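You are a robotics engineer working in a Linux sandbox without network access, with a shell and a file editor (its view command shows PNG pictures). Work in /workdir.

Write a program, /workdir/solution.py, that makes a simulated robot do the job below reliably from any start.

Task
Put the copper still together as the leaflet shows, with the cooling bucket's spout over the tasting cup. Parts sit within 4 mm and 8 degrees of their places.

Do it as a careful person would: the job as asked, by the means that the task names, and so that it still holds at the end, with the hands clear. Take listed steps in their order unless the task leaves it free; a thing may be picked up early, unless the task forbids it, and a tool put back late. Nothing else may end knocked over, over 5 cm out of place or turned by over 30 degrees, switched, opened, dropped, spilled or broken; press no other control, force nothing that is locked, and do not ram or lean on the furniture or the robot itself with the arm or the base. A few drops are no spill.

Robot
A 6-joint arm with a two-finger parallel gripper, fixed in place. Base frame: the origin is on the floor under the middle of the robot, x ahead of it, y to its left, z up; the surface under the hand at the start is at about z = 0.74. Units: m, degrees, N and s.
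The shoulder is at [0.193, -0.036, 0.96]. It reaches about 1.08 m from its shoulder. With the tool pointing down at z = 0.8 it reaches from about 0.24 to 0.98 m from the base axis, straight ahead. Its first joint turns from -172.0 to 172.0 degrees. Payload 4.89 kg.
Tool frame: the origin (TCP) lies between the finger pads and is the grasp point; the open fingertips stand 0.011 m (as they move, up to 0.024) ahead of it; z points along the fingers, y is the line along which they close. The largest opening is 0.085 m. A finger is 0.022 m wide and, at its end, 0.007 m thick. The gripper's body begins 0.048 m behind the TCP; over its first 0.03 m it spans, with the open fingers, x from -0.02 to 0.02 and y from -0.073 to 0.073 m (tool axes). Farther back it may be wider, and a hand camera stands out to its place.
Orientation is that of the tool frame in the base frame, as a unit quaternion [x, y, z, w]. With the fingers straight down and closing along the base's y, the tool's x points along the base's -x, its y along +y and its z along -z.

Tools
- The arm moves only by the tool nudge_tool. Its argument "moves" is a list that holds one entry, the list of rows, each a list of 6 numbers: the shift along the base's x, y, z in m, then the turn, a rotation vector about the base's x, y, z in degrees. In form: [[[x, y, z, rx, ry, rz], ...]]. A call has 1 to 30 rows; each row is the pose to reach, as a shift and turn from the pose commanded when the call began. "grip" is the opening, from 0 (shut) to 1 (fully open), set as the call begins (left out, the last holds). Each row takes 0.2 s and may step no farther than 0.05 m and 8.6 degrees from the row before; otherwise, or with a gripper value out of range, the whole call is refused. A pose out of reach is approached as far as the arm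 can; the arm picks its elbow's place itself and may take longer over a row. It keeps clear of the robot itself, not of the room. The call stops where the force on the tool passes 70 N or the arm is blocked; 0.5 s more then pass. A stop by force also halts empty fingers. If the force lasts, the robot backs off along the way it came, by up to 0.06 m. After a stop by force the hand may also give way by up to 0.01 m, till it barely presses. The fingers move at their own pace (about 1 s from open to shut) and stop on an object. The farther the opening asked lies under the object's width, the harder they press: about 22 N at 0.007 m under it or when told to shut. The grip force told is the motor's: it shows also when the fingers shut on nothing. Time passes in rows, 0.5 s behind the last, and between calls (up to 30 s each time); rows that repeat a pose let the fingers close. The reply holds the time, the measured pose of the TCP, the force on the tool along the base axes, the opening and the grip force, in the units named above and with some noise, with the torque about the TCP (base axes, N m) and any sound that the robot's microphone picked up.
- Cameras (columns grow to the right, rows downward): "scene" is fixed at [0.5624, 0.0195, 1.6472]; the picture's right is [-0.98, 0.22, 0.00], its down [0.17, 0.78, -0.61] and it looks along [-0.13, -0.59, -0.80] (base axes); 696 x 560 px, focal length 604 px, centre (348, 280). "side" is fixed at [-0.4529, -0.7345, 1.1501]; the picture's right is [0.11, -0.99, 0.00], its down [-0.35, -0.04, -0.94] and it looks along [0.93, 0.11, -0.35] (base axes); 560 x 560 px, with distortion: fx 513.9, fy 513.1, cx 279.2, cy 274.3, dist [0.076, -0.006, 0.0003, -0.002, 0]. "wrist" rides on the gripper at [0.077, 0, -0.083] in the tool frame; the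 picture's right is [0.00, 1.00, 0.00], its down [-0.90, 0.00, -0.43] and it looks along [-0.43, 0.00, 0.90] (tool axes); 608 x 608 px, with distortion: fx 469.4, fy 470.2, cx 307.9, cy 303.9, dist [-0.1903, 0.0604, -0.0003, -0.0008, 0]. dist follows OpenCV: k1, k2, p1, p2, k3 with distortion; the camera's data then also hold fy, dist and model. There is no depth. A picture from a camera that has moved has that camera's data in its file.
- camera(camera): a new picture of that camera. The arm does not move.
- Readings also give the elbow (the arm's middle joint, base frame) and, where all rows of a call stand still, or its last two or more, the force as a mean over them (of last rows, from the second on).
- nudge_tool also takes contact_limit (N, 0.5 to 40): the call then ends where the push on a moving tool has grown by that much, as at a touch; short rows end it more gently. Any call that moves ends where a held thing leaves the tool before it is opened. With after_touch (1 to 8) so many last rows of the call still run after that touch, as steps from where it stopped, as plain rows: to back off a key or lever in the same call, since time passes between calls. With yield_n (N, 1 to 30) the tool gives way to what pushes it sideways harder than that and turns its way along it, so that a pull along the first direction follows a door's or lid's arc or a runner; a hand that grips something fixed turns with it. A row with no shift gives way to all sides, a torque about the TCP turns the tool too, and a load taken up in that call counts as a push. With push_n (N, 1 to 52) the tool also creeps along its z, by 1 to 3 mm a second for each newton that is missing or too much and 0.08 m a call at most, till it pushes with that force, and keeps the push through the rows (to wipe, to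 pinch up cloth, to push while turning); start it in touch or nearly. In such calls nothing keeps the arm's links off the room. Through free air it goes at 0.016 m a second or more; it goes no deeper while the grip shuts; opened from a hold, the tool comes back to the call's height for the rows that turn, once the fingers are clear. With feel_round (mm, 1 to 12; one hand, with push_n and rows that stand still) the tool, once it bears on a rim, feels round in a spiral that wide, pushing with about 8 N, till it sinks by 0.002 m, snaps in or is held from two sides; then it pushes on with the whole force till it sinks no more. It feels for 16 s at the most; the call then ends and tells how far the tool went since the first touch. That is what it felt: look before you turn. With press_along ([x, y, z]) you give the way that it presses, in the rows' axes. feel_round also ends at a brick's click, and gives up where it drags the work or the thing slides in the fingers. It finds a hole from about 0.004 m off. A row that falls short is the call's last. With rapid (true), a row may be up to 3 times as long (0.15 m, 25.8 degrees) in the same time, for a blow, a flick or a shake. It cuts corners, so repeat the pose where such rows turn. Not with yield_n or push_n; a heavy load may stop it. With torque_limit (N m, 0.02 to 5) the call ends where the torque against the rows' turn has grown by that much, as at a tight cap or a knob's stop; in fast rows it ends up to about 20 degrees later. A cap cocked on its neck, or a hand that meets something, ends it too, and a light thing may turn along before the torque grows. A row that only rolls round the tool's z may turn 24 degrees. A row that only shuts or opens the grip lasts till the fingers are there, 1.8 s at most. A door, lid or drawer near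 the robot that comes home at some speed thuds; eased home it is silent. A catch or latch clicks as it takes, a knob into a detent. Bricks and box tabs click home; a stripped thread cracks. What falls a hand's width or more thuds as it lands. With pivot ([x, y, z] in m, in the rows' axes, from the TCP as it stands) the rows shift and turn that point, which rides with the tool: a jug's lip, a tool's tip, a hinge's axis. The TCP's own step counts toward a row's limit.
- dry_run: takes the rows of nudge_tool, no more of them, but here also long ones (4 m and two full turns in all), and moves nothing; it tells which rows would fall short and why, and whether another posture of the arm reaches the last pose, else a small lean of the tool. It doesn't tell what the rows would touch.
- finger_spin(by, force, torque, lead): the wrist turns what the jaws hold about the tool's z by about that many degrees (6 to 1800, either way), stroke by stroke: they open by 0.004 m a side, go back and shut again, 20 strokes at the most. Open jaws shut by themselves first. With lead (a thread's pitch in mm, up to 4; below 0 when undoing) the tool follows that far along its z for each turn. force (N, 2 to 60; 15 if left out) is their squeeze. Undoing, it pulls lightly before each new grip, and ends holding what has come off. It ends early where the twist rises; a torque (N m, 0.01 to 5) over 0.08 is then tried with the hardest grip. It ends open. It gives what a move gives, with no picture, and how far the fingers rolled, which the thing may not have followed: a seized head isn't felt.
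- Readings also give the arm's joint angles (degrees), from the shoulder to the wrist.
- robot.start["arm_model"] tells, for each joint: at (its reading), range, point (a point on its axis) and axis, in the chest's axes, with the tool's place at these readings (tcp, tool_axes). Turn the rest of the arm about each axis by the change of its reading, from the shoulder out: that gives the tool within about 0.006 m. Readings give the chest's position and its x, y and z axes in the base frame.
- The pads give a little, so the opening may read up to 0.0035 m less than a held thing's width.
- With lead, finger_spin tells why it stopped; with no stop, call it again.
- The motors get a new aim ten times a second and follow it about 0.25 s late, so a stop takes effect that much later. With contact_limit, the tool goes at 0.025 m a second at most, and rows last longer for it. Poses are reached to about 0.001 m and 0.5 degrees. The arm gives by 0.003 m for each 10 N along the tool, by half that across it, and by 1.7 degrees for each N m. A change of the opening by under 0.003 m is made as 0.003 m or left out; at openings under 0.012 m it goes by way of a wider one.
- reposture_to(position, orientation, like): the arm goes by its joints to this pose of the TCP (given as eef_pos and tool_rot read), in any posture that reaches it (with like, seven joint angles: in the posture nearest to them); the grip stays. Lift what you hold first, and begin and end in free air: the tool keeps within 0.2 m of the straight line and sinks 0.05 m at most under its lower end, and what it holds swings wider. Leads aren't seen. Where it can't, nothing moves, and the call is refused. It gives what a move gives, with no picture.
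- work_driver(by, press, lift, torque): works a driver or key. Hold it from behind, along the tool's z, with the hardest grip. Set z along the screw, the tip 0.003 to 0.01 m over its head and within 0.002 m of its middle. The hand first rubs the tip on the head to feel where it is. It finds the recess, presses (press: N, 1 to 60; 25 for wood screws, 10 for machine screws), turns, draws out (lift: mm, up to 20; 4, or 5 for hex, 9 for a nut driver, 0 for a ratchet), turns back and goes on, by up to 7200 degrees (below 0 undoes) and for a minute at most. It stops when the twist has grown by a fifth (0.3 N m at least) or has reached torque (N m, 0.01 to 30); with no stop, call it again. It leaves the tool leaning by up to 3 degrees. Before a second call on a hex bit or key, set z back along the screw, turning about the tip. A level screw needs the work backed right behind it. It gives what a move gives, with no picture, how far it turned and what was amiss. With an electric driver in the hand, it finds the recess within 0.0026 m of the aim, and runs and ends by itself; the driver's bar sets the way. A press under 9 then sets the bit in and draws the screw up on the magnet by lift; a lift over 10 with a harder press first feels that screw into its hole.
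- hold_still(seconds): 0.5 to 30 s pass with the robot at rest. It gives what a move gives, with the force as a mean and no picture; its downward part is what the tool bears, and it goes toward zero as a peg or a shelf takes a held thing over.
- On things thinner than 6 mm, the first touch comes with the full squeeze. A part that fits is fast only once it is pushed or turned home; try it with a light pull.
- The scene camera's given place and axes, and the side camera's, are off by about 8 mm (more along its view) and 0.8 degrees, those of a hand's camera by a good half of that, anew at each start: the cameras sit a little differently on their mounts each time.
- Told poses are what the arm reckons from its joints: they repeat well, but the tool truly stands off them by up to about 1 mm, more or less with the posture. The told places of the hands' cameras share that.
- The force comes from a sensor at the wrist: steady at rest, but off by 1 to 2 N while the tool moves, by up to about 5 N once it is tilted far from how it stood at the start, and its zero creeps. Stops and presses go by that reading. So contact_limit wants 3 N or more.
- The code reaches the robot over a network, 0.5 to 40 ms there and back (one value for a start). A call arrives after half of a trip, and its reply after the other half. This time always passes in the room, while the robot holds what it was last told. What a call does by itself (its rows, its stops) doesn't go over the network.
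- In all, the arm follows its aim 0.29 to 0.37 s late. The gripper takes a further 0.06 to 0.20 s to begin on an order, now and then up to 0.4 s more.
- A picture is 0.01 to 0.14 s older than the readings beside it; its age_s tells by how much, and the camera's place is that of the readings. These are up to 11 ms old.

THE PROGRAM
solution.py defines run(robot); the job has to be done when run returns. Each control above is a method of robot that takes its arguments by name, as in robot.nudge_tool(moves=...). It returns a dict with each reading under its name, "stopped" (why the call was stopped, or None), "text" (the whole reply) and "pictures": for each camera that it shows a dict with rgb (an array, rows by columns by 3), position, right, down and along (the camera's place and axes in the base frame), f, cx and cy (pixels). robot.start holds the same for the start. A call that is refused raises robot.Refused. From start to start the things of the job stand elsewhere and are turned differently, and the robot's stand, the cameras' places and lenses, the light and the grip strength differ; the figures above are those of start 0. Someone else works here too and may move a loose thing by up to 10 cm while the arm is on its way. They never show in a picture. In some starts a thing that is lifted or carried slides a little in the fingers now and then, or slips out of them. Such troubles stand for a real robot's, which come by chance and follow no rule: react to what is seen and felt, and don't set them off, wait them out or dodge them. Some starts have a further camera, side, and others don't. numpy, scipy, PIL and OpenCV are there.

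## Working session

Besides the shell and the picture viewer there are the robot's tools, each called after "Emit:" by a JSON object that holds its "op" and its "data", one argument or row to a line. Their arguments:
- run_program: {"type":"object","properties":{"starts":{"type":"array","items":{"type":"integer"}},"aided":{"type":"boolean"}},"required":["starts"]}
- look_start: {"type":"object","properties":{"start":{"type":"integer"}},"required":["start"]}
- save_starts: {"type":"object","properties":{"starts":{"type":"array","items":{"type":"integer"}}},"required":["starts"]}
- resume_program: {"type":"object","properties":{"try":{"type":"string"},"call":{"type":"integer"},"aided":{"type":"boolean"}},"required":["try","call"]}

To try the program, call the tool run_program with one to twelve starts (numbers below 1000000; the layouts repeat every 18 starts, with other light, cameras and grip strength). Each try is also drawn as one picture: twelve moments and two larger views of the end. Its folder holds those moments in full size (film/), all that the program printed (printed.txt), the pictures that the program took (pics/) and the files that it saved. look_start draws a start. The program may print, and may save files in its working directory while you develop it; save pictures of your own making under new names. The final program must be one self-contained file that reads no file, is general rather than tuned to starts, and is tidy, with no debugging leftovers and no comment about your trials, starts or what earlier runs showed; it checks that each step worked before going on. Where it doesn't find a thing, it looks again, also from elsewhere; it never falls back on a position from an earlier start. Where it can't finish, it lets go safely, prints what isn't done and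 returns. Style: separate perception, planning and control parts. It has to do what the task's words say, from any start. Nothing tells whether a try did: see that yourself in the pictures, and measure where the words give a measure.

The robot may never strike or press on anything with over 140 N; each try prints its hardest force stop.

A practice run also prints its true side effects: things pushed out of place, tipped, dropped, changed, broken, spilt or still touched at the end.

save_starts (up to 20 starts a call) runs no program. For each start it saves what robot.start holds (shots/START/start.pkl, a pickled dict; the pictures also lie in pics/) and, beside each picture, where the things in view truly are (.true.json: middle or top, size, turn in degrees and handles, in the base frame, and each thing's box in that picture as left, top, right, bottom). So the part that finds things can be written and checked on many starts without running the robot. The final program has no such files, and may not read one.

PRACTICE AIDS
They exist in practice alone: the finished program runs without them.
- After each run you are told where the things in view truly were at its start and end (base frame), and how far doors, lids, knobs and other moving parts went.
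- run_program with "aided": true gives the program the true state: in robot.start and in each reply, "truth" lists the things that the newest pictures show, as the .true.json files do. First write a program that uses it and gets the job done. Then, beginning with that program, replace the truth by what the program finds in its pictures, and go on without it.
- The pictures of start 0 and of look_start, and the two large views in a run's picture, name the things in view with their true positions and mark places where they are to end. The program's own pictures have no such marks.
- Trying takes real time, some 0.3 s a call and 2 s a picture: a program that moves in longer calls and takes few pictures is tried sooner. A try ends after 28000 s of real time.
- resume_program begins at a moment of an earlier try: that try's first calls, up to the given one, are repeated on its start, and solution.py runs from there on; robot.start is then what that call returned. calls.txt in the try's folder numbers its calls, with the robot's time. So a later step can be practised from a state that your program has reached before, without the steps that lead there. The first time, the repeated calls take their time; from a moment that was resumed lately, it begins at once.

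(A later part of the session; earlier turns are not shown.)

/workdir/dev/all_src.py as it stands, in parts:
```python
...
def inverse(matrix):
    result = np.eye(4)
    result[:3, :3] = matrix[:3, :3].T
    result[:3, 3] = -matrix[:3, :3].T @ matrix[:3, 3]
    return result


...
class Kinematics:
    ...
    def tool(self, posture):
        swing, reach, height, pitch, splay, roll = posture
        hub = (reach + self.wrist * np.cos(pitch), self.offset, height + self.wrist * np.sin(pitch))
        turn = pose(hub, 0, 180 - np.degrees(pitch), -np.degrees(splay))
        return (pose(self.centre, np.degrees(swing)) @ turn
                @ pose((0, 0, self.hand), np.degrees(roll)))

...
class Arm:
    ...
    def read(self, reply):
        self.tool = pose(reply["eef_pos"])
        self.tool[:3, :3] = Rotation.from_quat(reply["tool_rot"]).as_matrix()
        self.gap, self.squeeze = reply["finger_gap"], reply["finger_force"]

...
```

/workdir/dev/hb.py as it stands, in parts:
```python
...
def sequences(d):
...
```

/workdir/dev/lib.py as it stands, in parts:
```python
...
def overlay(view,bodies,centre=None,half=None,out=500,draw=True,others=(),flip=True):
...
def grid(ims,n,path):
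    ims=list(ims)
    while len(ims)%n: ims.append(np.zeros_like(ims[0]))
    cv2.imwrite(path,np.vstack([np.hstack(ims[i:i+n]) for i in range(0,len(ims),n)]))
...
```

```bash
cd /workdir && cat dev/hb.py dev/hb1.py dev/hb2.py dev/lib.py dev/debug.py dev/hand.py dev/show.py dev/lg.sh dev/mk.sh
```

```text
# in-hand benchmark: sequences(run) -> [(part, hold0, width, [(pic index, view, others, truth)])]
exec(open('/workdir/dev/lib.py').read())
import re
RUNS=sorted(d for d in glob.glob('/workdir/runs/0*') if os.path.basename(d)[:3]>='017' and os.path.exists(d+'/dbg.pkl'))
def terr(part,place,t):
    c=apply(place,part.shape.cloud);loc=apply(pose(yaw=-t['yaw']),c)
    mid=apply(pose(yaw=t['yaw']),(loc.min(0)+loc.max(0))/2)
    if not part.period: mid=(c.min(0)+c.max(0))/2
    return (mid-t['centre'])*1000
def sequences(d):
    R=Run(d);L=open(d+'/log.txt').read().split('\n');out=[];cur=None;lastpos=None;cam=None;grasp=None;tab=None
    for l in L:
        m=re.search(r"-> (\[[^\]]*\]) F",l)
        if m:
            if "{'contact_limit': 15}" in l: grasp=lastpos;tab=cam;cur=None
            lastpos=np.array(eval(m.group(1)))
        m=re.search(r"   cam (\d+)",l)
        if m: cam=int(m.group(1))
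        if 'look  => hold' in l:
            st=R.state(cam,name='look');part=BYNAME[st[4][0]];v=R.view(cam);w=R.world(cam,name='look')
            if cur is None:
                P=[x for x in R.states if x[1]==tab+1 and part.name in x[3]][-1][3][part.name]
                tool=v.tool.copy();tool[:3,3]=grasp
                t0=R.truth(tab).get(SHORT[part])
                cur=(part,inverse(P)@tool,terr(part,P,t0) if t0 else np.zeros(3),[]);out.append(cur)
            cur[3].append((cam,v,w.around(v.tool),R.truth(cam).get(SHORT[part]),st[4][1]))
    return out
# replay with all options recorded; the chain follows the truth-best option
exec(open('/workdir/dev/hb.py').read())
def lead(shape,rival,place,view,others):
    S=[]
    for this,other in ((rival,place),(place,rival)):
        c=Contour(view,shape,this,others)
        if len(c)<5: S.append(np.zeros(0));continue
        _,px,n=c.lines(this)
        S.append(c.match(this,1.0)[3][np.abs(np.sum((c.lines(other)[1]-px)*n,axis=1))>1.5])
    return [(s.sum(),len(s)) for s in S]
def edges(shape,place,view,others):
    c=Contour(view,shape,place,others)
    return c.match(place,1.0)[3].mean() if len(c)>5 else 0
rows=[]
for d in RUNS[int(sys.argv[1])::2]:
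    for part,h,e0,S in sequences(d):
        sh=part.shape
        for k,(i,v,oth,t,hlog) in enumerate(S):
            if t is None: continue
            place=v.tool@inverse(h)
            if len(Contour(v,sh,place,oth))<0.5*len(Contour(v,sh,place)): continue
            axes,fr=v.tool[:3,:3],np.array([0.01,0.003,0.01,0.05,0.2,0.05])
            O=[place,fit(sh,place,[v],fr,oth,(2,1.2,0.8),axes),fit(sh,place,[v],fr,oth,(8,5,3,2,1.2,0.8),axes)]
            Lk=[likeness(sh,o,[v],oth) or 0 for o in O]
            if max(Lk)<0.55:
                slid=align(sh,place,[Evidence(v,oth)],np.array([0.015,0,0.015,0,0.8,0]),apply(inverse(place),v.tool[:3,3]),axes)
                O.append(fit(sh,slid,[v],fr,oth,(8,5,3,2,1.2,0.8),axes));Lk.append(likeness(sh,O[-1],[v],oth) or 0)
            if max(Lk)<0.4:
                pinch=apply(v.tool,0.012*UP)
                for a in np.linspace(-0.9,0.9,10):
                    O.append(fit(sh,twisted(place,np.r_[0,0,0,a*axes[:,1]],pinch),[v],fr,oth,(8,5,3,2,1.2,0.8),axes));Lk.append(likeness(sh,O[-1],[v],oth) or 0)
            E=[np.linalg.norm(terr(part,o,t)-e0)+0.5*max(abs(tilt_of(o)-t['tilt'])-1,0) for o in O]
            rows.append(dict(run=os.path.basename(d),part=SHORT[part],i=i,k=k,tilt=t['tilt'],E=E,L=Lk,G=[edges(sh,o,v,oth) for o in O],lead=[lead(sh,o,O[1],v,oth) for o in O],
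                 move=[(np.linalg.norm(apply(o,sh.middle)-apply(place,sh.middle))*1000,np.degrees(np.linalg.norm(rotation_between(o,place)))) for o in O]))
            b=int(np.argmin(np.array(E)+np.r_[0.5,0,np.full(len(O)-2,1.0)])) if t['tilt']<10 else int(np.argmax(np.array(Lk)-np.r_[1,0,np.full(len(O)-2,0.1)]))
            h=inverse(O[b])@v.tool
    pickle.dump(rows,open(f'/workdir/data/hb1_{sys.argv[1]}.pkl','wb'))
import pickle,numpy as np
rows=pickle.load(open('/workdir/data/hb1_0.pkl','rb'))+pickle.load(open('/workdir/data/hb1_1.pkl','rb'))
print(len(rows))
def ld(x): (a,n),(b,m)=x; return (a+2)/(n+10)-(b+5)/(m+10)
hc=lambda r:np.array(r['L'])-np.r_[9,0,0.03,0.06,np.full(10,0.1)][:len(r['L'])]
print('--- cases where the old rule left option 1, or option 1 is clearly worse than another')
for r in rows:
    b=int(hc(r).argmax());E=r['E'];bb=int(np.argmin(E))
    far=r['move'][b][0]>2.5 or r['move'][b][1]>4
    if (b!=1 and far and E[b]>E[1]+1) or E[1]>E[bb]+2.5:
        s=lambda j:f"[{j}] E{E[j]:.1f} L{r['L'][j]:.2f} G{r['G'][j]:.2f} mv{r['move'][j][0]:.0f}/{r['move'][j][1]:.0f}"+(f" ld{ld(r['lead'][j]):.2f} n{r['lead'][j][0][1]}" if j!=1 else '')
        print('BAD ' if E[b]>E[1]+1 else 'slid',r['run'][:3]+r['run'][9:],r['part'][:5],r['i'],f"k{r['k']} t{r['tilt']}",s(1),'|',s(b) if b!=1 else '','|' ,s(bb) if bb not in(1,b) else '')
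import os;os.environ['OMP_NUM_THREADS']=os.environ['OPENBLAS_NUM_THREADS']='1'
import glob,pickle,json,sys,time
_src=''.join(open(f).read() for f in sorted(glob.glob('/workdir/src/*.py')))
exec(compile(_src,'/workdir/dev/all_src.py','exec'));open('/workdir/dev/all_src.py','w').write(_src)
TOLD_MOUNT = pose((0.0769, 0, -0.0834), pitch=-25.47) @ pose(yaw=90)
def mkview(p,cam,gap,mount=None):
    t=pose(p['position']);t[:3,:3]=Rotation.from_matrix(np.array([p['right'],p['down'],p['along']],float).T).as_matrix()
    return View(p,cam,t@inverse(TOLD_MOUNT if mount is None else mount),gap)
def overlay(view,bodies,centre=None,half=None,out=500,draw=True,others=(),flip=True):
    if centre is None:
        px=view.project(apply(bodies[0][1],bodies[0][0].cloud));lo,hi=px.min(0),px.max(0);centre=(lo+hi)/2
        half=half or min(320,(hi-lo).max()/2*1.12+4)
    s=out/(2*half);M=np.array([[s,0,out/2-s*centre[0]],[0,s,out/2-s*centre[1]]])
    if flip: M=np.array([[-s,0,out/2+s*centre[0]],[0,-s,out/2+s*centre[1]]])
    im=cv2.warpAffine((255*(view.rgb[:,:,::-1]/255.)**0.75).astype(np.uint8),M,(out,out),flags=cv2.INTER_CUBIC)
    for sh,pl in bodies if draw else []:
        c=Contour(view,sh,pl,[b for b in [*bodies,*others] if b[0] is not sh])
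        if len(c):
            for p in c.lines(pl)[1]@M[:,:2].T+M[:,2]: cv2.circle(im,tuple((p*16).round().astype(int)),12,(0,255,0),-1,cv2.LINE_AA,4)
    return im
def grid(ims,n,path):
    ims=list(ims)
    while len(ims)%n: ims.append(np.zeros_like(ims[0]))
    cv2.imwrite(path,np.vstack([np.hstack(ims[i:i+n]) for i in range(0,len(ims),n)]))
def ortho(view,place,lo,hi,z=None,scale=4,step=10):
    """plane z (mm) of the part frame, or the xz plane when z is None"""
    a=np.arange(lo[0],hi[0],1/scale);b=np.arange(hi[1],lo[1],-1/scale);A,B=np.meshgrid(a,b)
    P=np.stack([A,B,A*0+z],-1) if z is not None else np.stack([A,A*0,B],-1)
    im=cv2.remap((255*(view.rgb[:,:,::-1]/255.)**0.7).astype(np.uint8),view.project(apply(place,P*MM)).astype(np.float32),None,cv2.INTER_CUBIC);o=im.copy()
    for x in range(int(np.ceil(lo[0]/step))*step,int(hi[0]),step):
        u=int(round((x-lo[0])*scale));cv2.line(o,(u,0),(u,len(b)),(255,255,0),1);cv2.putText(im,str(x),(u+1,10),0,0.35,(255,255,255));cv2.putText(o,str(x),(u+1,10),0,0.35,(255,255,255))
    for y in range(int(np.ceil(lo[1]/step))*step,int(hi[1]),step):
        v=int(round((hi[1]-y)*scale));cv2.line(o,(0,v),(len(a),v),(255,255,0),1);cv2.putText(im,str(y),(0,v-2),0,0.35,(255,255,255));cv2.putText(o,str(y),(0,v-2),0,0.35,(255,255,255))
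    return cv2.addWeighted(im,0.75,o,0.25,0)
def truth_pose(t):
    off={'cooling bucket':(0,0.016,0),'iron trivet':(0,0,0),'swan neck pipe':(0,0,0)}.get(t['name'],(0,0,0))
    return pose((*t['centre'][:2],t['foot_top_z'][0]),t['yaw'])@pose(off)
NAMES={'still base':'base','spirit burner':'burner','wick holder':'wick','tasting cup':'cup','iron trivet':'trivet','copper boiler':'boiler','copper dome':'dome','cooling bucket':'bucket','copper coil':'coil','swan neck pipe':'pipe','thermometer':'thermometer','pipe stand':'stand','leaflet':'leaflet'}
def truth_pose(t):
    n=NAMES[t['name']]
    off={'bucket':(0,0.016,0),'trivet':(0,-0.0034,0),'pipe':(-0.072,0,0),'stand':(-0.1176,0,0),'leaflet':(0,-0.095,0)}.get(n,(0,0,0))
    return pose((*t['centre'][:2],t['foot_top_z'][0]),t['yaw'])@pose(off)
def load(k):
    start,shots=pickle.load(open(f'/workdir/data/s{k}.pkl','rb'))
    T={}
    for t in start['truth']+[t for s in shots for t in s[2]]:
        if t['name'] in NAMES: T[NAMES[t['name']]]=t
    return start,shots,T
PARTS=dict(base=BASE,stand=STAND,leaflet=LEAFLET,burner=BURNER,cup=CUP,wick=WICK,trivet=TRIVET,boiler=BOILER,dome=DOME,bucket=BUCKET,coil=COIL,pipe=PIPE,thermometer=THERMOMETER)
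SHORT={v:k for k,v in PARTS.items()}
BYNAME={p.name:p for p in PARTS.values()}
class Run:
    """Run('runs/008_start0'): .view(i) .state(i) (first state logged after picture i) .world(i)"""
    def __init__(s,d):
        s.d=d if '/' in d else sorted(glob.glob(f'/workdir/runs/{d}*'))[-1]
        s.pics,s.states,s.start=pickle.load(open(s.d+'/dbg.pkl','rb'));s.cam=Camera();s.V={}
        s.files=sorted(f for f in glob.glob(s.d+'/pics/*_wrist.png') if not os.path.basename(f).startswith('000'))
        s.files.sort(key=lambda f:int(os.path.basename(f).split('_')[0]))
        s.mount=s.states[-1][6] if s.states and len(s.states[-1])>6 else TOLD_MOUNT
        for i in range(0,min(16,len(s.pics))): s.view(i)
        if s.states: s.cam.error=inverse(s.mount)@s.states[-1][5]
    def view(s,i):
        if i not in s.V:
            n,p,gap,tr=s.pics[i];p=dict(p);p['rgb']=cv2.imread(s.files[i])[:,:,::-1];s.V[i]=mkview(p,s.cam,gap,s.mount)
        return s.V[i]
    def state(s,i,name=None,last=False):
        c=[x for x in s.states if x[1]==i+1 and name in(None,x[2])] or [x for x in s.states if x[1]<=i+1][-1:]
        return c[-1 if last else 0]
    def world(s,i,**k):
        w=World();w.poses={BYNAME[n]:m for n,m in s.state(i,**k)[3].items()};return w
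    def truth(s,i): return {NAMES[t['name']]:t for t in s.pics[i][3] or [] if t['name'] in NAMES}
    def show(s,i,out=608,**k):
        st=s.state(i,**k);v=s.view(i);b=s.world(i,**k).bodies()
        if st[4]: b.append((BYNAME[st[4][0]].shape,v.tool@inverse(st[4][1])))
        im=overlay(v,b,(304,304),304,out);cv2.putText(im,str(i),(4,16),0,0.6,(255,255,255),2);return im


# ---- DEV ONLY ----
import pickle, time, traceback, json
_LOG = open('log.txt', 'w'); _N = [0]; _TRUTH = {}; _T = [0.0]; _PICS = []; _T0 = time.process_time()
_NAMES = {'still base': BASE, 'spirit burner': BURNER, 'wick holder': WICK, 'tasting cup': CUP, 'iron trivet': TRIVET,
          'copper boiler': BOILER, 'copper dome': DOME, 'cooling bucket': BUCKET, 'copper coil': COIL,
          'swan neck pipe': PIPE, 'thermometer': THERMOMETER, 'pipe stand': STAND, 'leaflet': LEAFLET}
def _log(*a):
    print(f'[{_N[0]} t{_T[0]:.0f} c{time.process_time()-_T0:.0f}]', *a, file=_LOG, flush=True)
def _p(m):
    return f'({m[0,3]*1000:.1f},{m[1,3]*1000:.1f},{m[2,3]*1000:.1f} y{yaw_of(m):.1f} t{tilt_of(m):.1f})'
def _bbox(part, place):
    c = apply(place, part.shape.cloud)
    return c
def _cmp(part, place):
    t = _TRUTH.get(part)
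    if t is None: return ''
    c = apply(place, part.shape.cloud); loc = apply(pose(yaw=-t['yaw']), c)
    mid = apply(pose(yaw=t['yaw']), (loc.min(0) + loc.max(0)) / 2)
    if not part.period: mid = (c.min(0) + c.max(0)) / 2
    return f" err{np.round((mid - t['centre']) * 1000, 1).tolist()} truth(y{t['yaw']} t{t.get('tilt')} z{t.get('foot_top_z')})"
class _Robot:
    def __init__(self, robot):
        self._r = robot; self.start = robot.start; self.Refused = robot.Refused
        self._truth(robot.start)
    def _truth(self, r):
        for t in r.get('truth') or []:
            if t['name'] in _NAMES: _TRUTH[_NAMES[t['name']]] = t
    def __getattr__(self, name):
        f = getattr(self._r, name)
        def call(**k):
            _N[0] += 1
            r = f(**k); self._truth(r)
            if name == 'camera':
                p = dict(r['pictures'][k['camera']]); rgb = p.pop('rgb')
                _PICS.append((_N[0], p, _JOB[0].arm.gap if _JOB else 0, r.get('truth')))
                _log('   cam', len(_PICS) - 1)
            else:
                _T[0] = r['time']
                o = {a: b for a, b in k.items() if a != 'moves'}
                m = k.get('moves', [[[0] * 6]])[0]
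                _log('   ', name[:5], len(m), np.round(np.array(m[-1]) * [1e3, 1e3, 1e3, 1, 1, 1], 1).tolist(), o, '->', r['eef_pos'], 'F', r['contact_force'], 'M', r['moment'], 'g', r['finger_gap'], r['finger_force'], r['stopped'] or '',
                     *[l for l in r['text'].split('\n') if any(w in l.lower() for w in ('sound', 'short', 'thud', 'click', 'microph'))])
            return r
        return call
_JOB = []; _STATES = []
def _wrap(cls, name, show=None):
    f = getattr(cls, name)
    def g(self, *a, **k):
        d = ' '.join(x.name if isinstance(x, Part) else str([y.name for y in x]) if isinstance(x, (list, tuple)) and x and isinstance(x[0], Part) else '' for x in a)
        if cls is Job and name != 'look': _log(name, d)
        try:
            r = f(self, *a, **k)
        except Exception as e:
            _log(name, 'raised', repr(e), '' if isinstance(e, (Mishap, Stuck)) else traceback.format_exc()); raise
        if show and (t := show(self, r, *a, **k)): _log(name, d, '=>', t)
        if _JOB:
            j = _JOB[0]
            _STATES.append((_N[0], len(_PICS), name, {p.name: m.copy() for p, m in j.world.poses.items()}, j.load and (j.load.part.name, j.load.hold.copy()), j.arm.camera.mount @ j.arm.camera.error, j.arm.camera.mount.copy()))
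        return r
    setattr(cls, name, g)
def _show_parts(w, parts):
    return '; '.join(f'{p.name[:8]} {_p(w.poses[p])}{_cmp(p, w.poses[p])}' if p in w.poses else f'{p.name} MISSING' for p in parts)
def _show_look(s, v):
    l = s.load
    return '' if l is None else f'hold {_p(l.hold)} part {_p(l.place(v.tool))}{_cmp(l.part, l.place(v.tool))}'
_SHOW = {
 'take_stock': lambda s, r: _p(s.arm.camera.mount) + _p(s.arm.camera.mount @ s.arm.camera.error) + '\n  ' + _show_parts(s.world, list(s.world.poses)).replace('; ', '\n  '),
 'confirm': lambda s, r, p, *a: f'{p in s.world.seated} {_show_parts(s.world, [p])} seat {_p(s.world.seat(p))}',
 'find': lambda s, r, p, *a: _show_parts(s.world, [p]),
 'seat': lambda s, r: f'{r}',
 'look': _show_look,
}
for _n, _f in list(vars(Job).items()):
    if callable(_f) and _n not in ('__init__', 'route', 'travel', 'check_grip', 'aim', 'assemble', 'holding', 'sweeps', 'look_round', 'back_off', 'visit', 'advance', 'review', 'watch', 'look_closely', 'lower'):
        _wrap(Job, _n, _SHOW.get(_n))
_wrap(Planner, 'choose_hold', lambda s, r, p: 'None' if r is None else f'{r[0].name} w{r[2]*1000:.0f} tool {_p(s.world.poses[r[0]] @ r[1])} part {_p(s.world.poses[r[0]])}')
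_wrap(Planner, 'choose_rest', lambda s, r, l, t: 'None' if r is None else f'part {_p(r)} tool {_p(r @ l.hold)}')
_wrap(World, 'follow', lambda s, r, p, v, *a, **k: f'{r} {s.rate(p, s.poses[p], v)} {_show_parts(s, [p])}')
_wrap(World, 'pick_out', lambda s, r, p, *a, **k: f'{r[0]:.2f} ' + (_p(r[1]) if r[1] is not None else ''))
_wrap(World, 'examine', lambda s, r, p, v: f'{r} {s.rate(p, s.poses[p], v)} {_show_parts(s, [p])}')
_fih = find_in_hand
def find_in_hand(*a):
    r = _fih(*a); _log(f'in hand {r[0]:.2f}'); return r
_init = Job.__init__
def _init2(self, robot):
    _init(self, robot); _JOB.append(self)
Job.__init__ = _init2
_run = run
def run(robot):
    try:
        _run(_Robot(robot))
    except Exception:
        traceback.print_exc(); _log(traceback.format_exc())
    finally:
        _log('END')
        pickle.dump((_PICS, _STATES, {k: v for k, v in robot.start.items() if k != 'pictures'}), open('dbg.pkl', 'wb'))
# hand.py RUN i..: close-ups of the load with the fitted outline
exec(open('/workdir/dev/lib.py').read())
r=Run(sys.argv[1]);ims=[]
for i in map(int,sys.argv[2:]):
    st=r.state(i,name='look');v=r.view(i);b=[(BYNAME[st[4][0]].shape,v.tool@inverse(st[4][1]))]
    im=overlay(v,b,out=440);cv2.putText(im,str(i),(4,16),0,0.6,(255,255,255),2);ims.append(im)
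grid(ims,3,'/workdir/dev/o.png')
exec(open('/workdir/dev/lib.py').read())
r=Run(sys.argv[1]);I=list(map(int,sys.argv[2:]));n=min(3,len(I)) if len(I)!=4 else 2
grid([r.show(i,608 if len(I)<5 else 500,last=True) for i in I],n,'/workdir/dev/o.png')
#!/bin/sh
# lg.sh RUN [pattern]: the log without plain moves
d=$(ls -d /workdir/runs/$1* | tail -1)
grep -v "nudge.*{} ->.*[0-9] $" $d/log.txt | grep -v "{'grip'" | sed -e 's/stopped in row \([0-9]*\): the force on the tool changed.*/TOUCH row \1/' -e 's/\(0\.[0-9][0-9]\)[0-9]\{6,\}/\1/g' | cut -c1-${W:-220}
#!/bin/sh
# mk.sh [clean | inject "PARTS" SHARE]
cd /workdir
if [ "$1" = clean ]; then cat src/*.py > solution.py; else cat src/*.py dev/debug.py > solution.py; fi
if [ "$1" = inject ]; then printf "\n_CANDIDATES, _SHARE = ($2), $3\n" >> solution.py; cat dev/inject.py >> solution.py; fi
python3 -c "import ast;ast.parse(open('solution.py').read())" && wc -l solution.py
```

```bash
cd /workdir && W=200 sh dev/lg.sh 024_start102 | grep -n "take swan" ; W=210 sh dev/lg.sh 024_start102 | sed -n '/take swan/,$p' | grep -v "follow still" | head -90
```

```text
381:[306 t707 c101] take swan neck  
408:[340 t808 c111] take swan neck  
434:[367 t873 c115] take swan neck  
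460:[395 t936 c119] take swan neck  
516:[454 t1114 c138] take swan neck  
[306 t707 c101] take swan neck  
[306 t707 c101] reach_for swan neck  
[310 t725 c101]    cam 100
[310 t725 c101] follow swan neck  => True 0.99 swan nec (614.8,-561.1,752.0 y-136.6 t0.0) err[0.8, 1.5, 0.0] truth(y-137.0 t0 z[0.752, 0.833])
[313 t729 c101]    cam 101
[313 t729 c101] follow swan neck  => True 0.98 swan nec (614.9,-561.4,752.0 y-137.1 t0.0) err[1.0, 1.2, 0.0] truth(y-137.0 t0 z[0.752, 0.833])
[315 t734 c101]     nudge 15 [-0.2, -0.1, -40.3, 0.2, -0.2, -0.0] {'contact_limit': 4} -> [0.5626, -0.6111, 0.8287] F [-0.6, -0.7, 0.2] M [0.07, -0.1, 0.02] g 0.0231 0.1 
[317 t739 c101]     nudge 12 [0.0, 0.0, 40.0, 0.0, 0.0, 0.0] {'contact_limit': 15} -> [0.5624, -0.6104, 0.8693] F [-0.4, -0.7, -1.5] M [0.09, -0.05, 0.01] g 0.012 35.0 
[318 t739 c101]    cam 102
[318 t739 c101] in hand 0.92
[318 t739 c101] look  => hold (76.0,-0.1,94.8 y-179.9 t176.5) part (613.7,-562.2,770.2 y-137.1 t3.2) err[0.5, 0.9, -0.3] truth(y-137.0 t3 z[0.771, 0.861])
[318 t739 c101] seat 
[319 t741 c102]     nudge 7 [-0.0, 0.0, 100.0, -0.0, 0.0, -0.0] {} -> [0.5621, -0.6102, 0.9686] F [-0.4, -0.4, -0.3] M [0.07, -0.05, 0.01] g 0.0 27.4 stopped in row 7: the held thing left the tool; the commande
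[319 t741 c102] seat raised Mishap('stopped in row 7: the held thing left the tool; the commanded pose is now the measured one') 
[319 t741 c102] recover 
[321 t745 c102] find swan neck 
[326 t762 c102]    cam 103
[328 t767 c102]    cam 104
[331 t776 c102]    cam 105
[331 t776 c106] pick_out swan neck    => 0.77 (690.4,-474.7,779.9 y-131.5 t114.4)
[334 t792 c106]    cam 106
[337 t800 c107]    cam 107
[340 t808 c107]    cam 108
[340 t808 c109] examine swan neck  => True 0.87 swan nec (690.4,-474.6,779.9 y-131.4 t114.4) err[-0.7, 1.2, -0.7] truth(y-131.0 t114 z[0.729, 0.788])
[340 t808 c109] find swan neck  => swan nec (690.4,-474.6,779.9 y-131.4 t114.4) err[-0.7, 1.2, -0.7] truth(y-131.0 t114 z[0.729, 0.788])
[340 t808 c109] fetch swan neck
[340 t808 c111] choose_hold swan neck => swan neck w11 tool (620.6,-606.6,778.8 y138.9 t174.2) part (690.4,-474.6,779.9 y-131.4 t114.4)
[340 t808 c111] take swan neck  
[340 t808 c111] reach_for swan neck  
[343 t820 c111]    cam 109
[343 t820 c111] follow swan neck  => True 0.86 swan nec (690.5,-474.6,779.9 y-131.3 t114.4) err[-0.4, 1.2, -0.7] truth(y-131.0 t114 z[0.729, 0.788])
[346 t825 c111]    cam 110
[346 t825 c111] follow swan neck  => True 0.98 swan nec (690.9,-474.5,779.9 y-131.2 t114.4) err[-0.0, 1.3, -0.7] truth(y-131.0 t114 z[0.729, 0.788])
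[348 t830 c111]     nudge 15 [-0.2, 4.0, -39.4, 0.2, -0.3, 0.2] {'contact_limit': 4} -> [0.6218, -0.6074, 0.7789] F [0.0, -0.4, 0.6] M [0.01, -0.01, 0.01] g 0.0237 0.1 
[350 t835 c111]     nudge 12 [0.0, 0.0, 40.0, 0.0, 0.0, 0.0] {'contact_limit': 15} -> [0.6216, -0.6073, 0.8191] F [-0.3, -0.6, -1.1] M [0.01, 0.0, -0.02] g 0.012 34.2 
[351 t835 c111]    cam 111
[351 t835 c111] in hand 0.96
[351 t835 c111] look  => hold (145.0,-22.0,28.3 y88.6 t68.2) part (691.5,-475.1,821.5 y-131.5 t116.3) err[0.0, 1.2, 0.5] truth(y-131.0 t114 z[0.768, 0.827])
[351 t835 c111] seat 
[351 t835 c111] seat  => False
[351 t835 c111] set_down 
[351 t835 c112] choose_rest   => part (482.9,-420.6,748.6 y-151.2 t90.0) tool (369.2,-515.6,767.7 y119.0 t158.1)
[355 t846 c112]    cam 112
[355 t846 c112] in hand 0.93
[355 t846 c112] look  => hold (144.7,-22.7,18.7 y88.6 t62.5) part (485.8,-427.1,776.9 y-150.9 t95.3) err[3.3, -4.3, 0.5] truth(y-151.0 t88 z[0.759, 0.781])
[357 t850 c112]     nudge 5 [-0.6, -0.2, -5.7, -0.2, -0.1, -0.0] {'contact_limit': 4} -> [0.3646, -0.5071, 0.7715] F [-1.4, 0.9, 2.4] M [-0.02, -0.23, 0.11] g 0.012 34.5 
[358 t852 c112]     nudge 15 [0.2, 0.1, -8.1, 0.2, 0.1, -0.1] {'contact_limit': 3} -> [0.365, -0.5073, 0.7687] F [-1.8, 1.4, 1.6] M [-0.1, -0.19, 0.07] g 0.012 34.5 TOUCH row 9
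[358 t852 c112] release 
[364 t864 c112]    cam 113
[367 t873 c113]    cam 114
[367 t873 c114] examine swan neck  => True 0.89 swan nec (480.2,-415.6,748.9 y-151.7 t89.7) err[0.6, 1.4, 1.1] truth(y-152.0 t90 z[0.737, 0.758])
[367 t873 c114] fetch swan neck
[367 t873 c115] choose_hold swan neck => swan neck w11 tool (373.0,-523.4,767.1 y119.3 t140.3) part (480.2,-415.6,748.9 y-151.7 t89.7)
[367 t873 c115] take swan neck  
[367 t873 c115] reach_for swan neck  
[371 t886 c115]    cam 115
[371 t886 c115] follow swan neck  => True 0.90 swan nec (480.4,-415.6,748.9 y-151.7 t89.7) err[0.9, 1.4, 1.1] truth(y-152.0 t90 z[0.737, 0.758])
[374 t890 c115]    cam 116
[374 t890 c115] follow swan neck  => True 1.0166685636324557 swan nec (480.7,-415.8,748.9 y-152.1 t89.7) err[0.6, 1.6, 1.1] truth(y-152.0 t90 z[0.737, 0.758])
[376 t896 c115]     nudge 15 [-11.3, 22.8, -30.5, 0.1, 0.2, 0.1] {'contact_limit': 4} -> [0.3727, -0.5236, 0.7672] F [1.7, -2.2, 3.2] M [-0.14, 0.08, 0.03] g 0.0231 0.0 
[378 t900 c115]     nudge 12 [0.0, 0.0, 40.0, 0.0, 0.0, 0.0] {'contact_limit': 15} -> [0.3728, -0.5235, 0.8074] F [1.7, -2.5, 1.5] M [-0.05, 0.18, 0.01] g 0.012 34.9 
[379 t900 c115]    cam 117
[379 t900 c116] in hand 0.23
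[379 t900 c116] look  => hold (142.6,-42.7,30.5 y-41.7 t95.7) part (487.4,-426.4,784.3 y-158.8 t123.6) err[-5.0, 5.3, -23.5] truth(y-153.0 t91 z[0.777, 0.798])
[379 t900 c116] seat 
[379 t900 c116] seat  => False
[379 t900 c116] set_down 
[379 t900 c116] choose_rest   => part (499.4,-434.1,748.6 y-166.2 t90.0) tool (367.4,-498.0,788.4 y110.7 t174.2)
[383 t908 c116]    cam 118
[383 t908 c117] in hand 0.30
[383 t908 c117] look  => hold (148.4,-34.0,19.6 y-9.6 t91.8) part (499.0,-439.4,760.2 y-164.6 t93.7) err[0.5, -12.8, -28.8] truth(y-160.0 t57 z[0.764, 0.825])
[385 t913 c117]     nudge 5 [0.4, 0.3, -5.2, -0.2, -0.0, 0.2] {'contact_limit': 4} -> [0.3594, -0.4886, 0.7831] F [0.4, -0.8, 2.7] M [0.06, -0.07, 0.01] g 0.012 35.4 
[386 t917 c117]     nudge 16 [-0.0, -0.2, -8.5, 0.3, 0.2, -0.3] {'contact_limit': 3} -> [0.3597, -0.4888, 0.7747] F [0.5, -0.4, 3.0] M [0.01, 0.0, 0.01] g 0.012 34.6 
[386 t917 c117] release 
[392 t927 c117]    cam 119
[395 t936 c117]    cam 120
[395 t936 c119] examine swan neck  => True 0.88 swan nec (495.2,-419.4,749.8 y-164.5 t90.1) err[0.5, 0.9, 1.5] truth(y-165.0 t90 z[0.737, 0.758])
[395 t936 c119] fetch swan neck
[395 t936 c119] choose_hold swan neck => swan neck w11 tool (366.8,-500.4,766.4 y106.6 t139.9) part (495.2,-419.4,749.8 y-164.5 t90.1)
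[395 t936 c119] take swan neck  
[395 t936 c119] reach_for swan neck  
[399 t948 c119]    cam 121
[399 t948 c120] follow swan neck  => True 0.88 swan nec (495.4,-419.1,749.8 y-164.6 t90.1) err[0.6, 1.3, 1.5] truth(y-165.0 t90 z[0.737, 0.758])
[402 t953 c120]    cam 122
[402 t953 c120] follow swan neck  => True 1.0145183652491314 swan nec (495.4,-419.5,749.8 y-164.8 t90.1) err[0.4, 1.2, 1.5] truth(y-165.0 t90 z[0.737, 0.758])
[404 t958 c120]     nudge 15 [-6.7, 25.2, -30.2, 0.1, -0.3, 0.1] {'contact_limit': 4} -> [0.3659, -0.4995, 0.7665] F [2.3, -1.8, 3.3] M [-0.19, 0.2, 0.17] g 0.0237 0.0 
[406 t963 c120]     nudge 12 [0.0, 0.0, 40.0, 0.0, 0.0, 0.0] {'contact_limit': 15} -> [0.3662, -0.4996, 0.8068] F [2.0, -2.0, 1.6] M [-0.11, 0.26, 0.11] g 0.012 34.6 
[407 t963 c120]    cam 123
[407 t963 c120] in hand 0.15
[407 t963 c120] look  => hold (145.6,-20.4,43.2 y-89.3 t130.1) part (495.4,-419.3,790.0 y-164.8 t90.2) err[0.4, 2.4, 1.6] truth(y-165.0 t91 z[0.777, 0.798])
```

```bash
cd /workdir && python3 dev/hb2.py | cut -c1-220
```

```text
2295
--- cases where the old rule left option 1, or option 1 is clearly worse than another
slid 01710 trive 66 k0 t2 [1] E16.3 L0.22 G0.41 mv5/3 | [3] E1.3 L0.90 G0.70 mv12/4 ld0.36 n200 | 
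slid 0178 trive 55 k1 t1 [1] E7.3 L0.44 G0.44 mv1/1 | [2] E1.1 L0.79 G0.64 mv7/1 ld0.28 n154 | 
slid 01813 cup 60 k0 t85 [1] E4.7 L0.86 G0.64 mv4/3 |  | [0] E0.6 L0.71 G0.54 mv0/0 ld-0.26 n39
slid 01813 boile 102 k0 t85 [1] E47.0 L0.04 G0.05 mv1/1 | [3] E12.4 L0.75 G0.56 mv31/38 ld0.48 n317 | 
slid 01813 boile 103 k1 t9 [1] E21.9 L0.16 G0.19 mv1/2 | [2] E16.6 L0.55 G0.61 mv10/10 ld0.39 n395 | [3] E16.6 L0.55 G0.61 mv10/10 ld0.39 n396
slid 02028 coil 93 k1 t1 [1] E5.9 L0.52 G0.47 mv2/0 | [2] E1.6 L0.75 G0.62 mv7/3 ld0.18 n152 | 
slid 02223 pipe 98 k2 t0 [1] E4.5 L0.72 G0.66 mv2/3 | [2] E2.2 L0.77 G0.67 mv2/2 ld0.04 n67 | [0] E0.6 L0.32 G0.32 mv0/0 ld-0.38 n130
slid 02335 trive 47 k0 t4 [1] E23.1 L0.09 G0.32 mv4/3 | [3] E12.6 L0.34 G0.48 mv16/8 ld0.14 n253 | 
slid 02335 trive 48 k1 t11 [1] E16.6 L0.31 G0.44 mv0/1 | [3] E4.2 L0.87 G0.66 mv12/10 ld0.27 n246 | 
BAD  024103 pipe 126 k1 t2 [1] E2.5 L0.71 G0.64 mv4/1 | [2] E9.1 L0.75 G0.68 mv6/8 ld0.01 n56 | [0] E2.3 L0.68 G0.61 mv0/0 ld-0.07 n69
BAD  024103 pipe 129 k4 t3 [1] E3.8 L0.66 G0.61 mv2/3 | [2] E8.5 L0.79 G0.70 mv4/9 ld0.09 n18 | [0] E2.9 L0.71 G0.65 mv0/0 ld-0.01 n30
BAD  024103 pipe 135 k10 t5 [1] E4.4 L0.80 G0.70 mv1/2 | [2] E7.7 L0.84 G0.72 mv11/10 ld-0.10 n33 | [0] E3.0 L0.75 G0.66 mv0/0 ld-0.19 n34
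BAD  024103 pipe 141 k16 t1 [1] E4.7 L0.74 G0.67 mv2/3 | [2] E6.1 L0.79 G0.68 mv4/6 ld-0.05 n19 | [0] E3.5 L0.82 G0.70 mv0/0 ld-0.27 n3
slid 024105 pipe 97 k2 t2 [1] E3.9 L0.76 G0.74 mv4/3 |  | [0] E1.3 L0.78 G0.71 mv0/0 ld-0.25 n4
BAD  024105 therm 105 k1 t0 [1] E1.0 L0.22 G0.69 mv0/0 | [2] E2.8 L0.29 G0.61 mv1/4 ld-0.18 n27 | [0] E0.9 L0.22 G0.68 mv0/0 ld-0.30 n0
BAD  024105 therm 119 k1 t0 [1] E8.0 L0.15 G0.58 mv0/1 | [3] E14.0 L0.37 G0.39 mv11/5 ld-0.21 n97 | [6] E6.3 L0.16 G0.56 mv2/2 ld-0.10 n18
BAD  024105 therm 126 k8 t20 [1] E4.4 L0.18 G0.68 mv1/0 | [6] E33.4 L0.47 G0.55 mv24/18 ld-0.23 n37 | [0] E4.2 L0.18 G0.68 mv0/0 ld-0.30 n0
slid 024105 therm 127 k9 t22 [1] E33.2 L0.17 G0.41 mv1/2 | [2] E28.6 L0.23 G0.45 mv5/11 ld0.01 n68 | [10] E21.4 L0.21 G0.45 mv8/15 ld0.02 n64
slid 024105 therm 128 k10 t20 [1] E33.7 L0.24 G0.46 mv1/1 |  | [11] E16.4 L0.15 G0.39 mv18/36 ld-0.10 n100
slid 024105 therm 129 k11 t20 [1] E34.8 L0.25 G0.50 mv0/1 |  | [10] E24.7 L0.33 G0.53 mv5/20 ld-0.02 n64
slid 024105 therm 130 k12 t20 [1] E32.5 L0.26 G0.48 mv1/2 | [2] E29.0 L0.31 G0.49 mv2/7 ld-0.03 n49 | [3] E18.9 L0.22 G0.40 mv4/51 ld-0.12 n83
slid 024107 pipe 92 k0 t1 [1] E6.3 L0.81 G0.64 mv4/4 |  | [0] E1.6 L0.47 G0.38 mv0/0 ld-0.34 n96
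slid 0177 pipe 95 k0 t0 [1] E3.7 L0.87 G0.69 mv2/3 |  | [0] E0.4 L0.65 G0.53 mv0/0 ld-0.22 n107
slid 0179 trive 54 k4 t0 [1] E4.0 L0.49 G0.45 mv2/1 | [2] E0.2 L0.75 G0.62 mv1/2 ld0.23 n158 | 
slid 01812 wick 65 k1 t2 [1] E5.1 L0.65 G0.67 mv6/2 |  | [0] E2.0 L0.53 G0.57 mv0/0 ld-0.17 n17
slid 01814 dome 92 k0 t79 [1] E7.8 L0.55 G0.41 mv5/8 | [2] E2.2 L0.82 G0.60 mv3/0 ld0.22 n164 | 
BAD  01814 pipe 151 k0 t91 [1] E6.1 L0.00 G0.63 mv5/2 | [10] E40.5 L0.35 G0.37 mv29/22 ld-0.23 n48 | [0] E4.0 L0.00 G0.17 mv0/0 ld-0.41 n24
BAD  01814 pipe 152 k1 t3 [1] E29.8 L0.00 G0.29 mv10/4 | [2] E57.8 L0.49 G0.52 mv14/18 ld0.14 n50 | [3] E4.0 L0.00 G0.63 mv25/26 ld0.07 n9
BAD  01814 pipe 153 k2 t3 [1] E3.5 L0.00 G0.66 mv1/1 | [12] E59.2 L0.45 G0.48 mv38/45 ld-0.18 n55 | [9] E3.4 L0.00 G0.63 mv1/1 ld-0.30 n0
BAD  01814 pipe 154 k3 t3 [1] E3.6 L0.00 G0.61 mv1/1 | [12] E46.5 L0.44 G0.48 mv33/29 ld-0.14 n51 | 
BAD  01918 trive 50 k2 t1 [1] E0.4 L0.45 G0.38 mv1/1 | [2] E1.5 L0.77 G0.61 mv1/5 ld0.43 n100 | 
slid 01918 coil 127 k0 t76 [1] E16.5 L0.03 G0.33 mv4/4 | [9] E1.9 L0.55 G0.61 mv8/14 ld0.30 n123 | [10] E1.7 L0.49 G0.58 mv8/12 ld0.30 n110
slid 01918 coil 128 k1 t19 [1] E18.6 L0.19 G0.40 mv4/3 | [3] E4.9 L0.89 G0.68 mv9/11 ld0.34 n169 | 
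slid 01918 coil 139 k12 t35 [1] E20.7 L0.18 G0.39 mv2/3 | [3] E7.9 L0.84 G0.64 mv11/12 ld0.29 n200 | 
slid 02025 pipe 95 k0 t1 [1] E3.6 L0.75 G0.58 mv4/1 |  | [0] E0.3 L0.86 G0.65 mv0/0 ld-0.01 n12
slid 02025 pipe 96 k1 t2 [1] E8.7 L0.83 G0.69 mv5/6 |  | [0] E1.6 L0.74 G0.60 mv0/0 ld-0.15 n35
slid 02025 pipe 97 k2 t6 [1] E5.6 L0.80 G0.66 mv4/5 |  | [0] E2.1 L0.72 G0.57 mv0/0 ld-0.20 n55
slid 02025 pipe 98 k3 t5 [1] E6.3 L0.79 G0.66 mv5/6 |  | [0] E2.4 L0.74 G0.59 mv0/0 ld-0.18 n56
slid 02027 pipe 107 k3 t5 [1] E3.8 L0.65 G0.58 mv2/2 |  | [0] E0.6 L0.75 G0.68 mv0/0 ld0.05 n28
slid 02027 pipe 109 k5 t7 [1] E5.1 L0.77 G0.68 mv2/3 |  | [0] E1.9 L0.76 G0.67 mv0/0 ld-0.08 n29
slid 02027 pipe 111 k7 t1 [1] E4.3 L0.74 G0.68 mv3/0 |  | [0] E1.6 L0.75 G0.67 mv0/0 ld-0.28 n5
slid 02027 pipe 112 k8 t0 [1] E5.0 L0.75 G0.69 mv3/1 |  | [0] E1.4 L0.74 G0.67 mv0/0 ld-0.26 n5
slid 02029 trive 52 k1 t0 [1] E4.2 L0.49 G0.44 mv2/2 | [2] E0.9 L0.85 G0.66 mv5/0 ld0.35 n150 | 
slid 02330 coil 88 k1 t1 [1] E5.3 L0.53 G0.48 mv1/3 | [2] E1.7 L0.71 G0.61 mv7/3 ld0.18 n131 | 
BAD  02330 pipe 100 k4 t1 [1] E1.7 L0.78 G0.68 mv1/0 | [2] E4.6 L0.82 G0.69 mv4/2 ld0.01 n48 | [0] E1.6 L0.75 G0.66 mv0/0 ld-0.30 n0
slid 02332 pipe 106 k1 t2 [1] E4.3 L0.81 G0.68 mv4/1 |  | [0] E1.4 L0.35 G0.31 mv0/0 ld-0.43 n114
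slid 02332 pipe 107 k2 t0 [1] E4.4 L0.81 G0.69 mv5/3 |  | [0] E1.5 L0.39 G0.36 mv0/0 ld-0.38 n114
slid 02332 pipe 109 k4 t0 [1] E6.7 L0.80 G0.66 mv6/6 |  | [0] E0.8 L0.41 G0.36 mv0/0 ld-0.41 n100
slid 024102 pipe 112 k1 t88 [1] E9.8 L0.93 G0.73 mv7/6 |  | [0] E4.2 L0.79 G0.64 mv0/0 ld-0.18 n34
BAD  024102 pipe 117 k0 t91 [1] E5.8 L0.00 G0.64 mv5/1 | [11] E41.7 L0.34 G0.31 mv23/37 ld-0.31 n55 | [10] E2.8 L0.00 G0.64 mv3/4 ld-0.30 n0
slid 024102 pipe 118 k1 t57 [1] E41.5 L0.35 G0.31 mv2/1 |  | [5] E16.9 L0.00 G0.41 mv29/33 ld0.02 n29
BAD  024102 pipe 123 k0 t91 [1] E5.0 L0.00 G0.64 mv4/1 | [11] E53.6 L0.28 G0.30 mv31/45 ld-0.38 n61 | [0] E1.2 L0.00 G0.41 mv0/0 ld-0.31 n16
slid 024102 pipe 124 k1 t1 [1] E47.9 L0.25 G0.28 mv4/1 |  | [9] E28.9 L0.15 G0.25 mv14/44 ld-0.05 n134
slid 024102 pipe 125 k2 t1 [1] E30.1 L0.15 G0.26 mv3/1 | [4] E23.3 L0.40 G0.51 mv28/35 ld0.16 n26 | [8] E17.0 L0.31 G0.43 mv12/8 ld0.16 n65
slid 024102 pipe 127 k4 t36 [1] E19.9 L0.05 G0.25 mv1/1 |  | [6] E16.4 L0.00 G0.48 mv15/16 ld0.12 n17
BAD  024104 pipe 96 k1 t1 [1] E1.2 L0.71 G0.66 mv1/1 | [2] E5.0 L0.75 G0.73 mv3/3 ld-0.14 n4 | [0] E1.0 L0.75 G0.69 mv0/0 ld-0.30 n1
BAD  024106 pipe 126 k1 t5 [1] E2.3 L0.52 G0.52 mv3/2 | [2] E4.1 L0.75 G0.68 mv4/3 ld0.19 n106 | 
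slid 024106 pipe 127 k2 t4 [1] E5.0 L0.46 G0.47 mv5/3 | [2] E5.3 L0.75 G0.68 mv4/5 ld0.30 n112 | [0] E2.1 L0.52 G0.52 mv0/0 ld0.08 n63
slid 024106 pipe 128 k3 t1 [1] E10.3 L0.45 G0.48 mv5/4 | [2] E3.9 L0.73 G0.68 mv3/4 ld0.29 n89 | [0] E2.7 L0.50 G0.51 mv0/0 ld0.08 n68
slid 024106 pipe 129 k4 t1 [1] E11.0 L0.47 G0.49 mv5/3 | [2] E3.1 L0.73 G0.68 mv2/5 ld0.22 n124 | 
slid 024108 wick 40 k1 t0 [1] E4.9 L0.49 G0.44 mv1/7 | [2] E0.4 L0.69 G0.61 mv3/0 ld0.14 n39 | 
```

```bash
cd /workdir && cat > dev/hb3.py <<'E'
exec(open('/workdir/dev/hb.py').read())
ims=[]
for run,idx in (('024_start102',(117,123)),('024_start105',(104,105,97)),('024_start103',(125,126)),('020_start25',(95,96))):
    d=glob.glob('/workdir/runs/'+run)[0]
    for part,h,e0,S in sequences(d):
        for k,(i,v,oth,t,hlog) in enumerate(S):
            if i in idx:
                im=overlay(v,[(part.shape,v.tool@inverse(h))],(304,304),304,out=500);cv2.putText(im,f'{run} {i} k{k}',(4,16),0,0.6,(255,255,255),2);ims.append(im)
grid(ims,3,'/workdir/dev/o.png')
E
python3 dev/hb3.py
```

```text
(no output)
```

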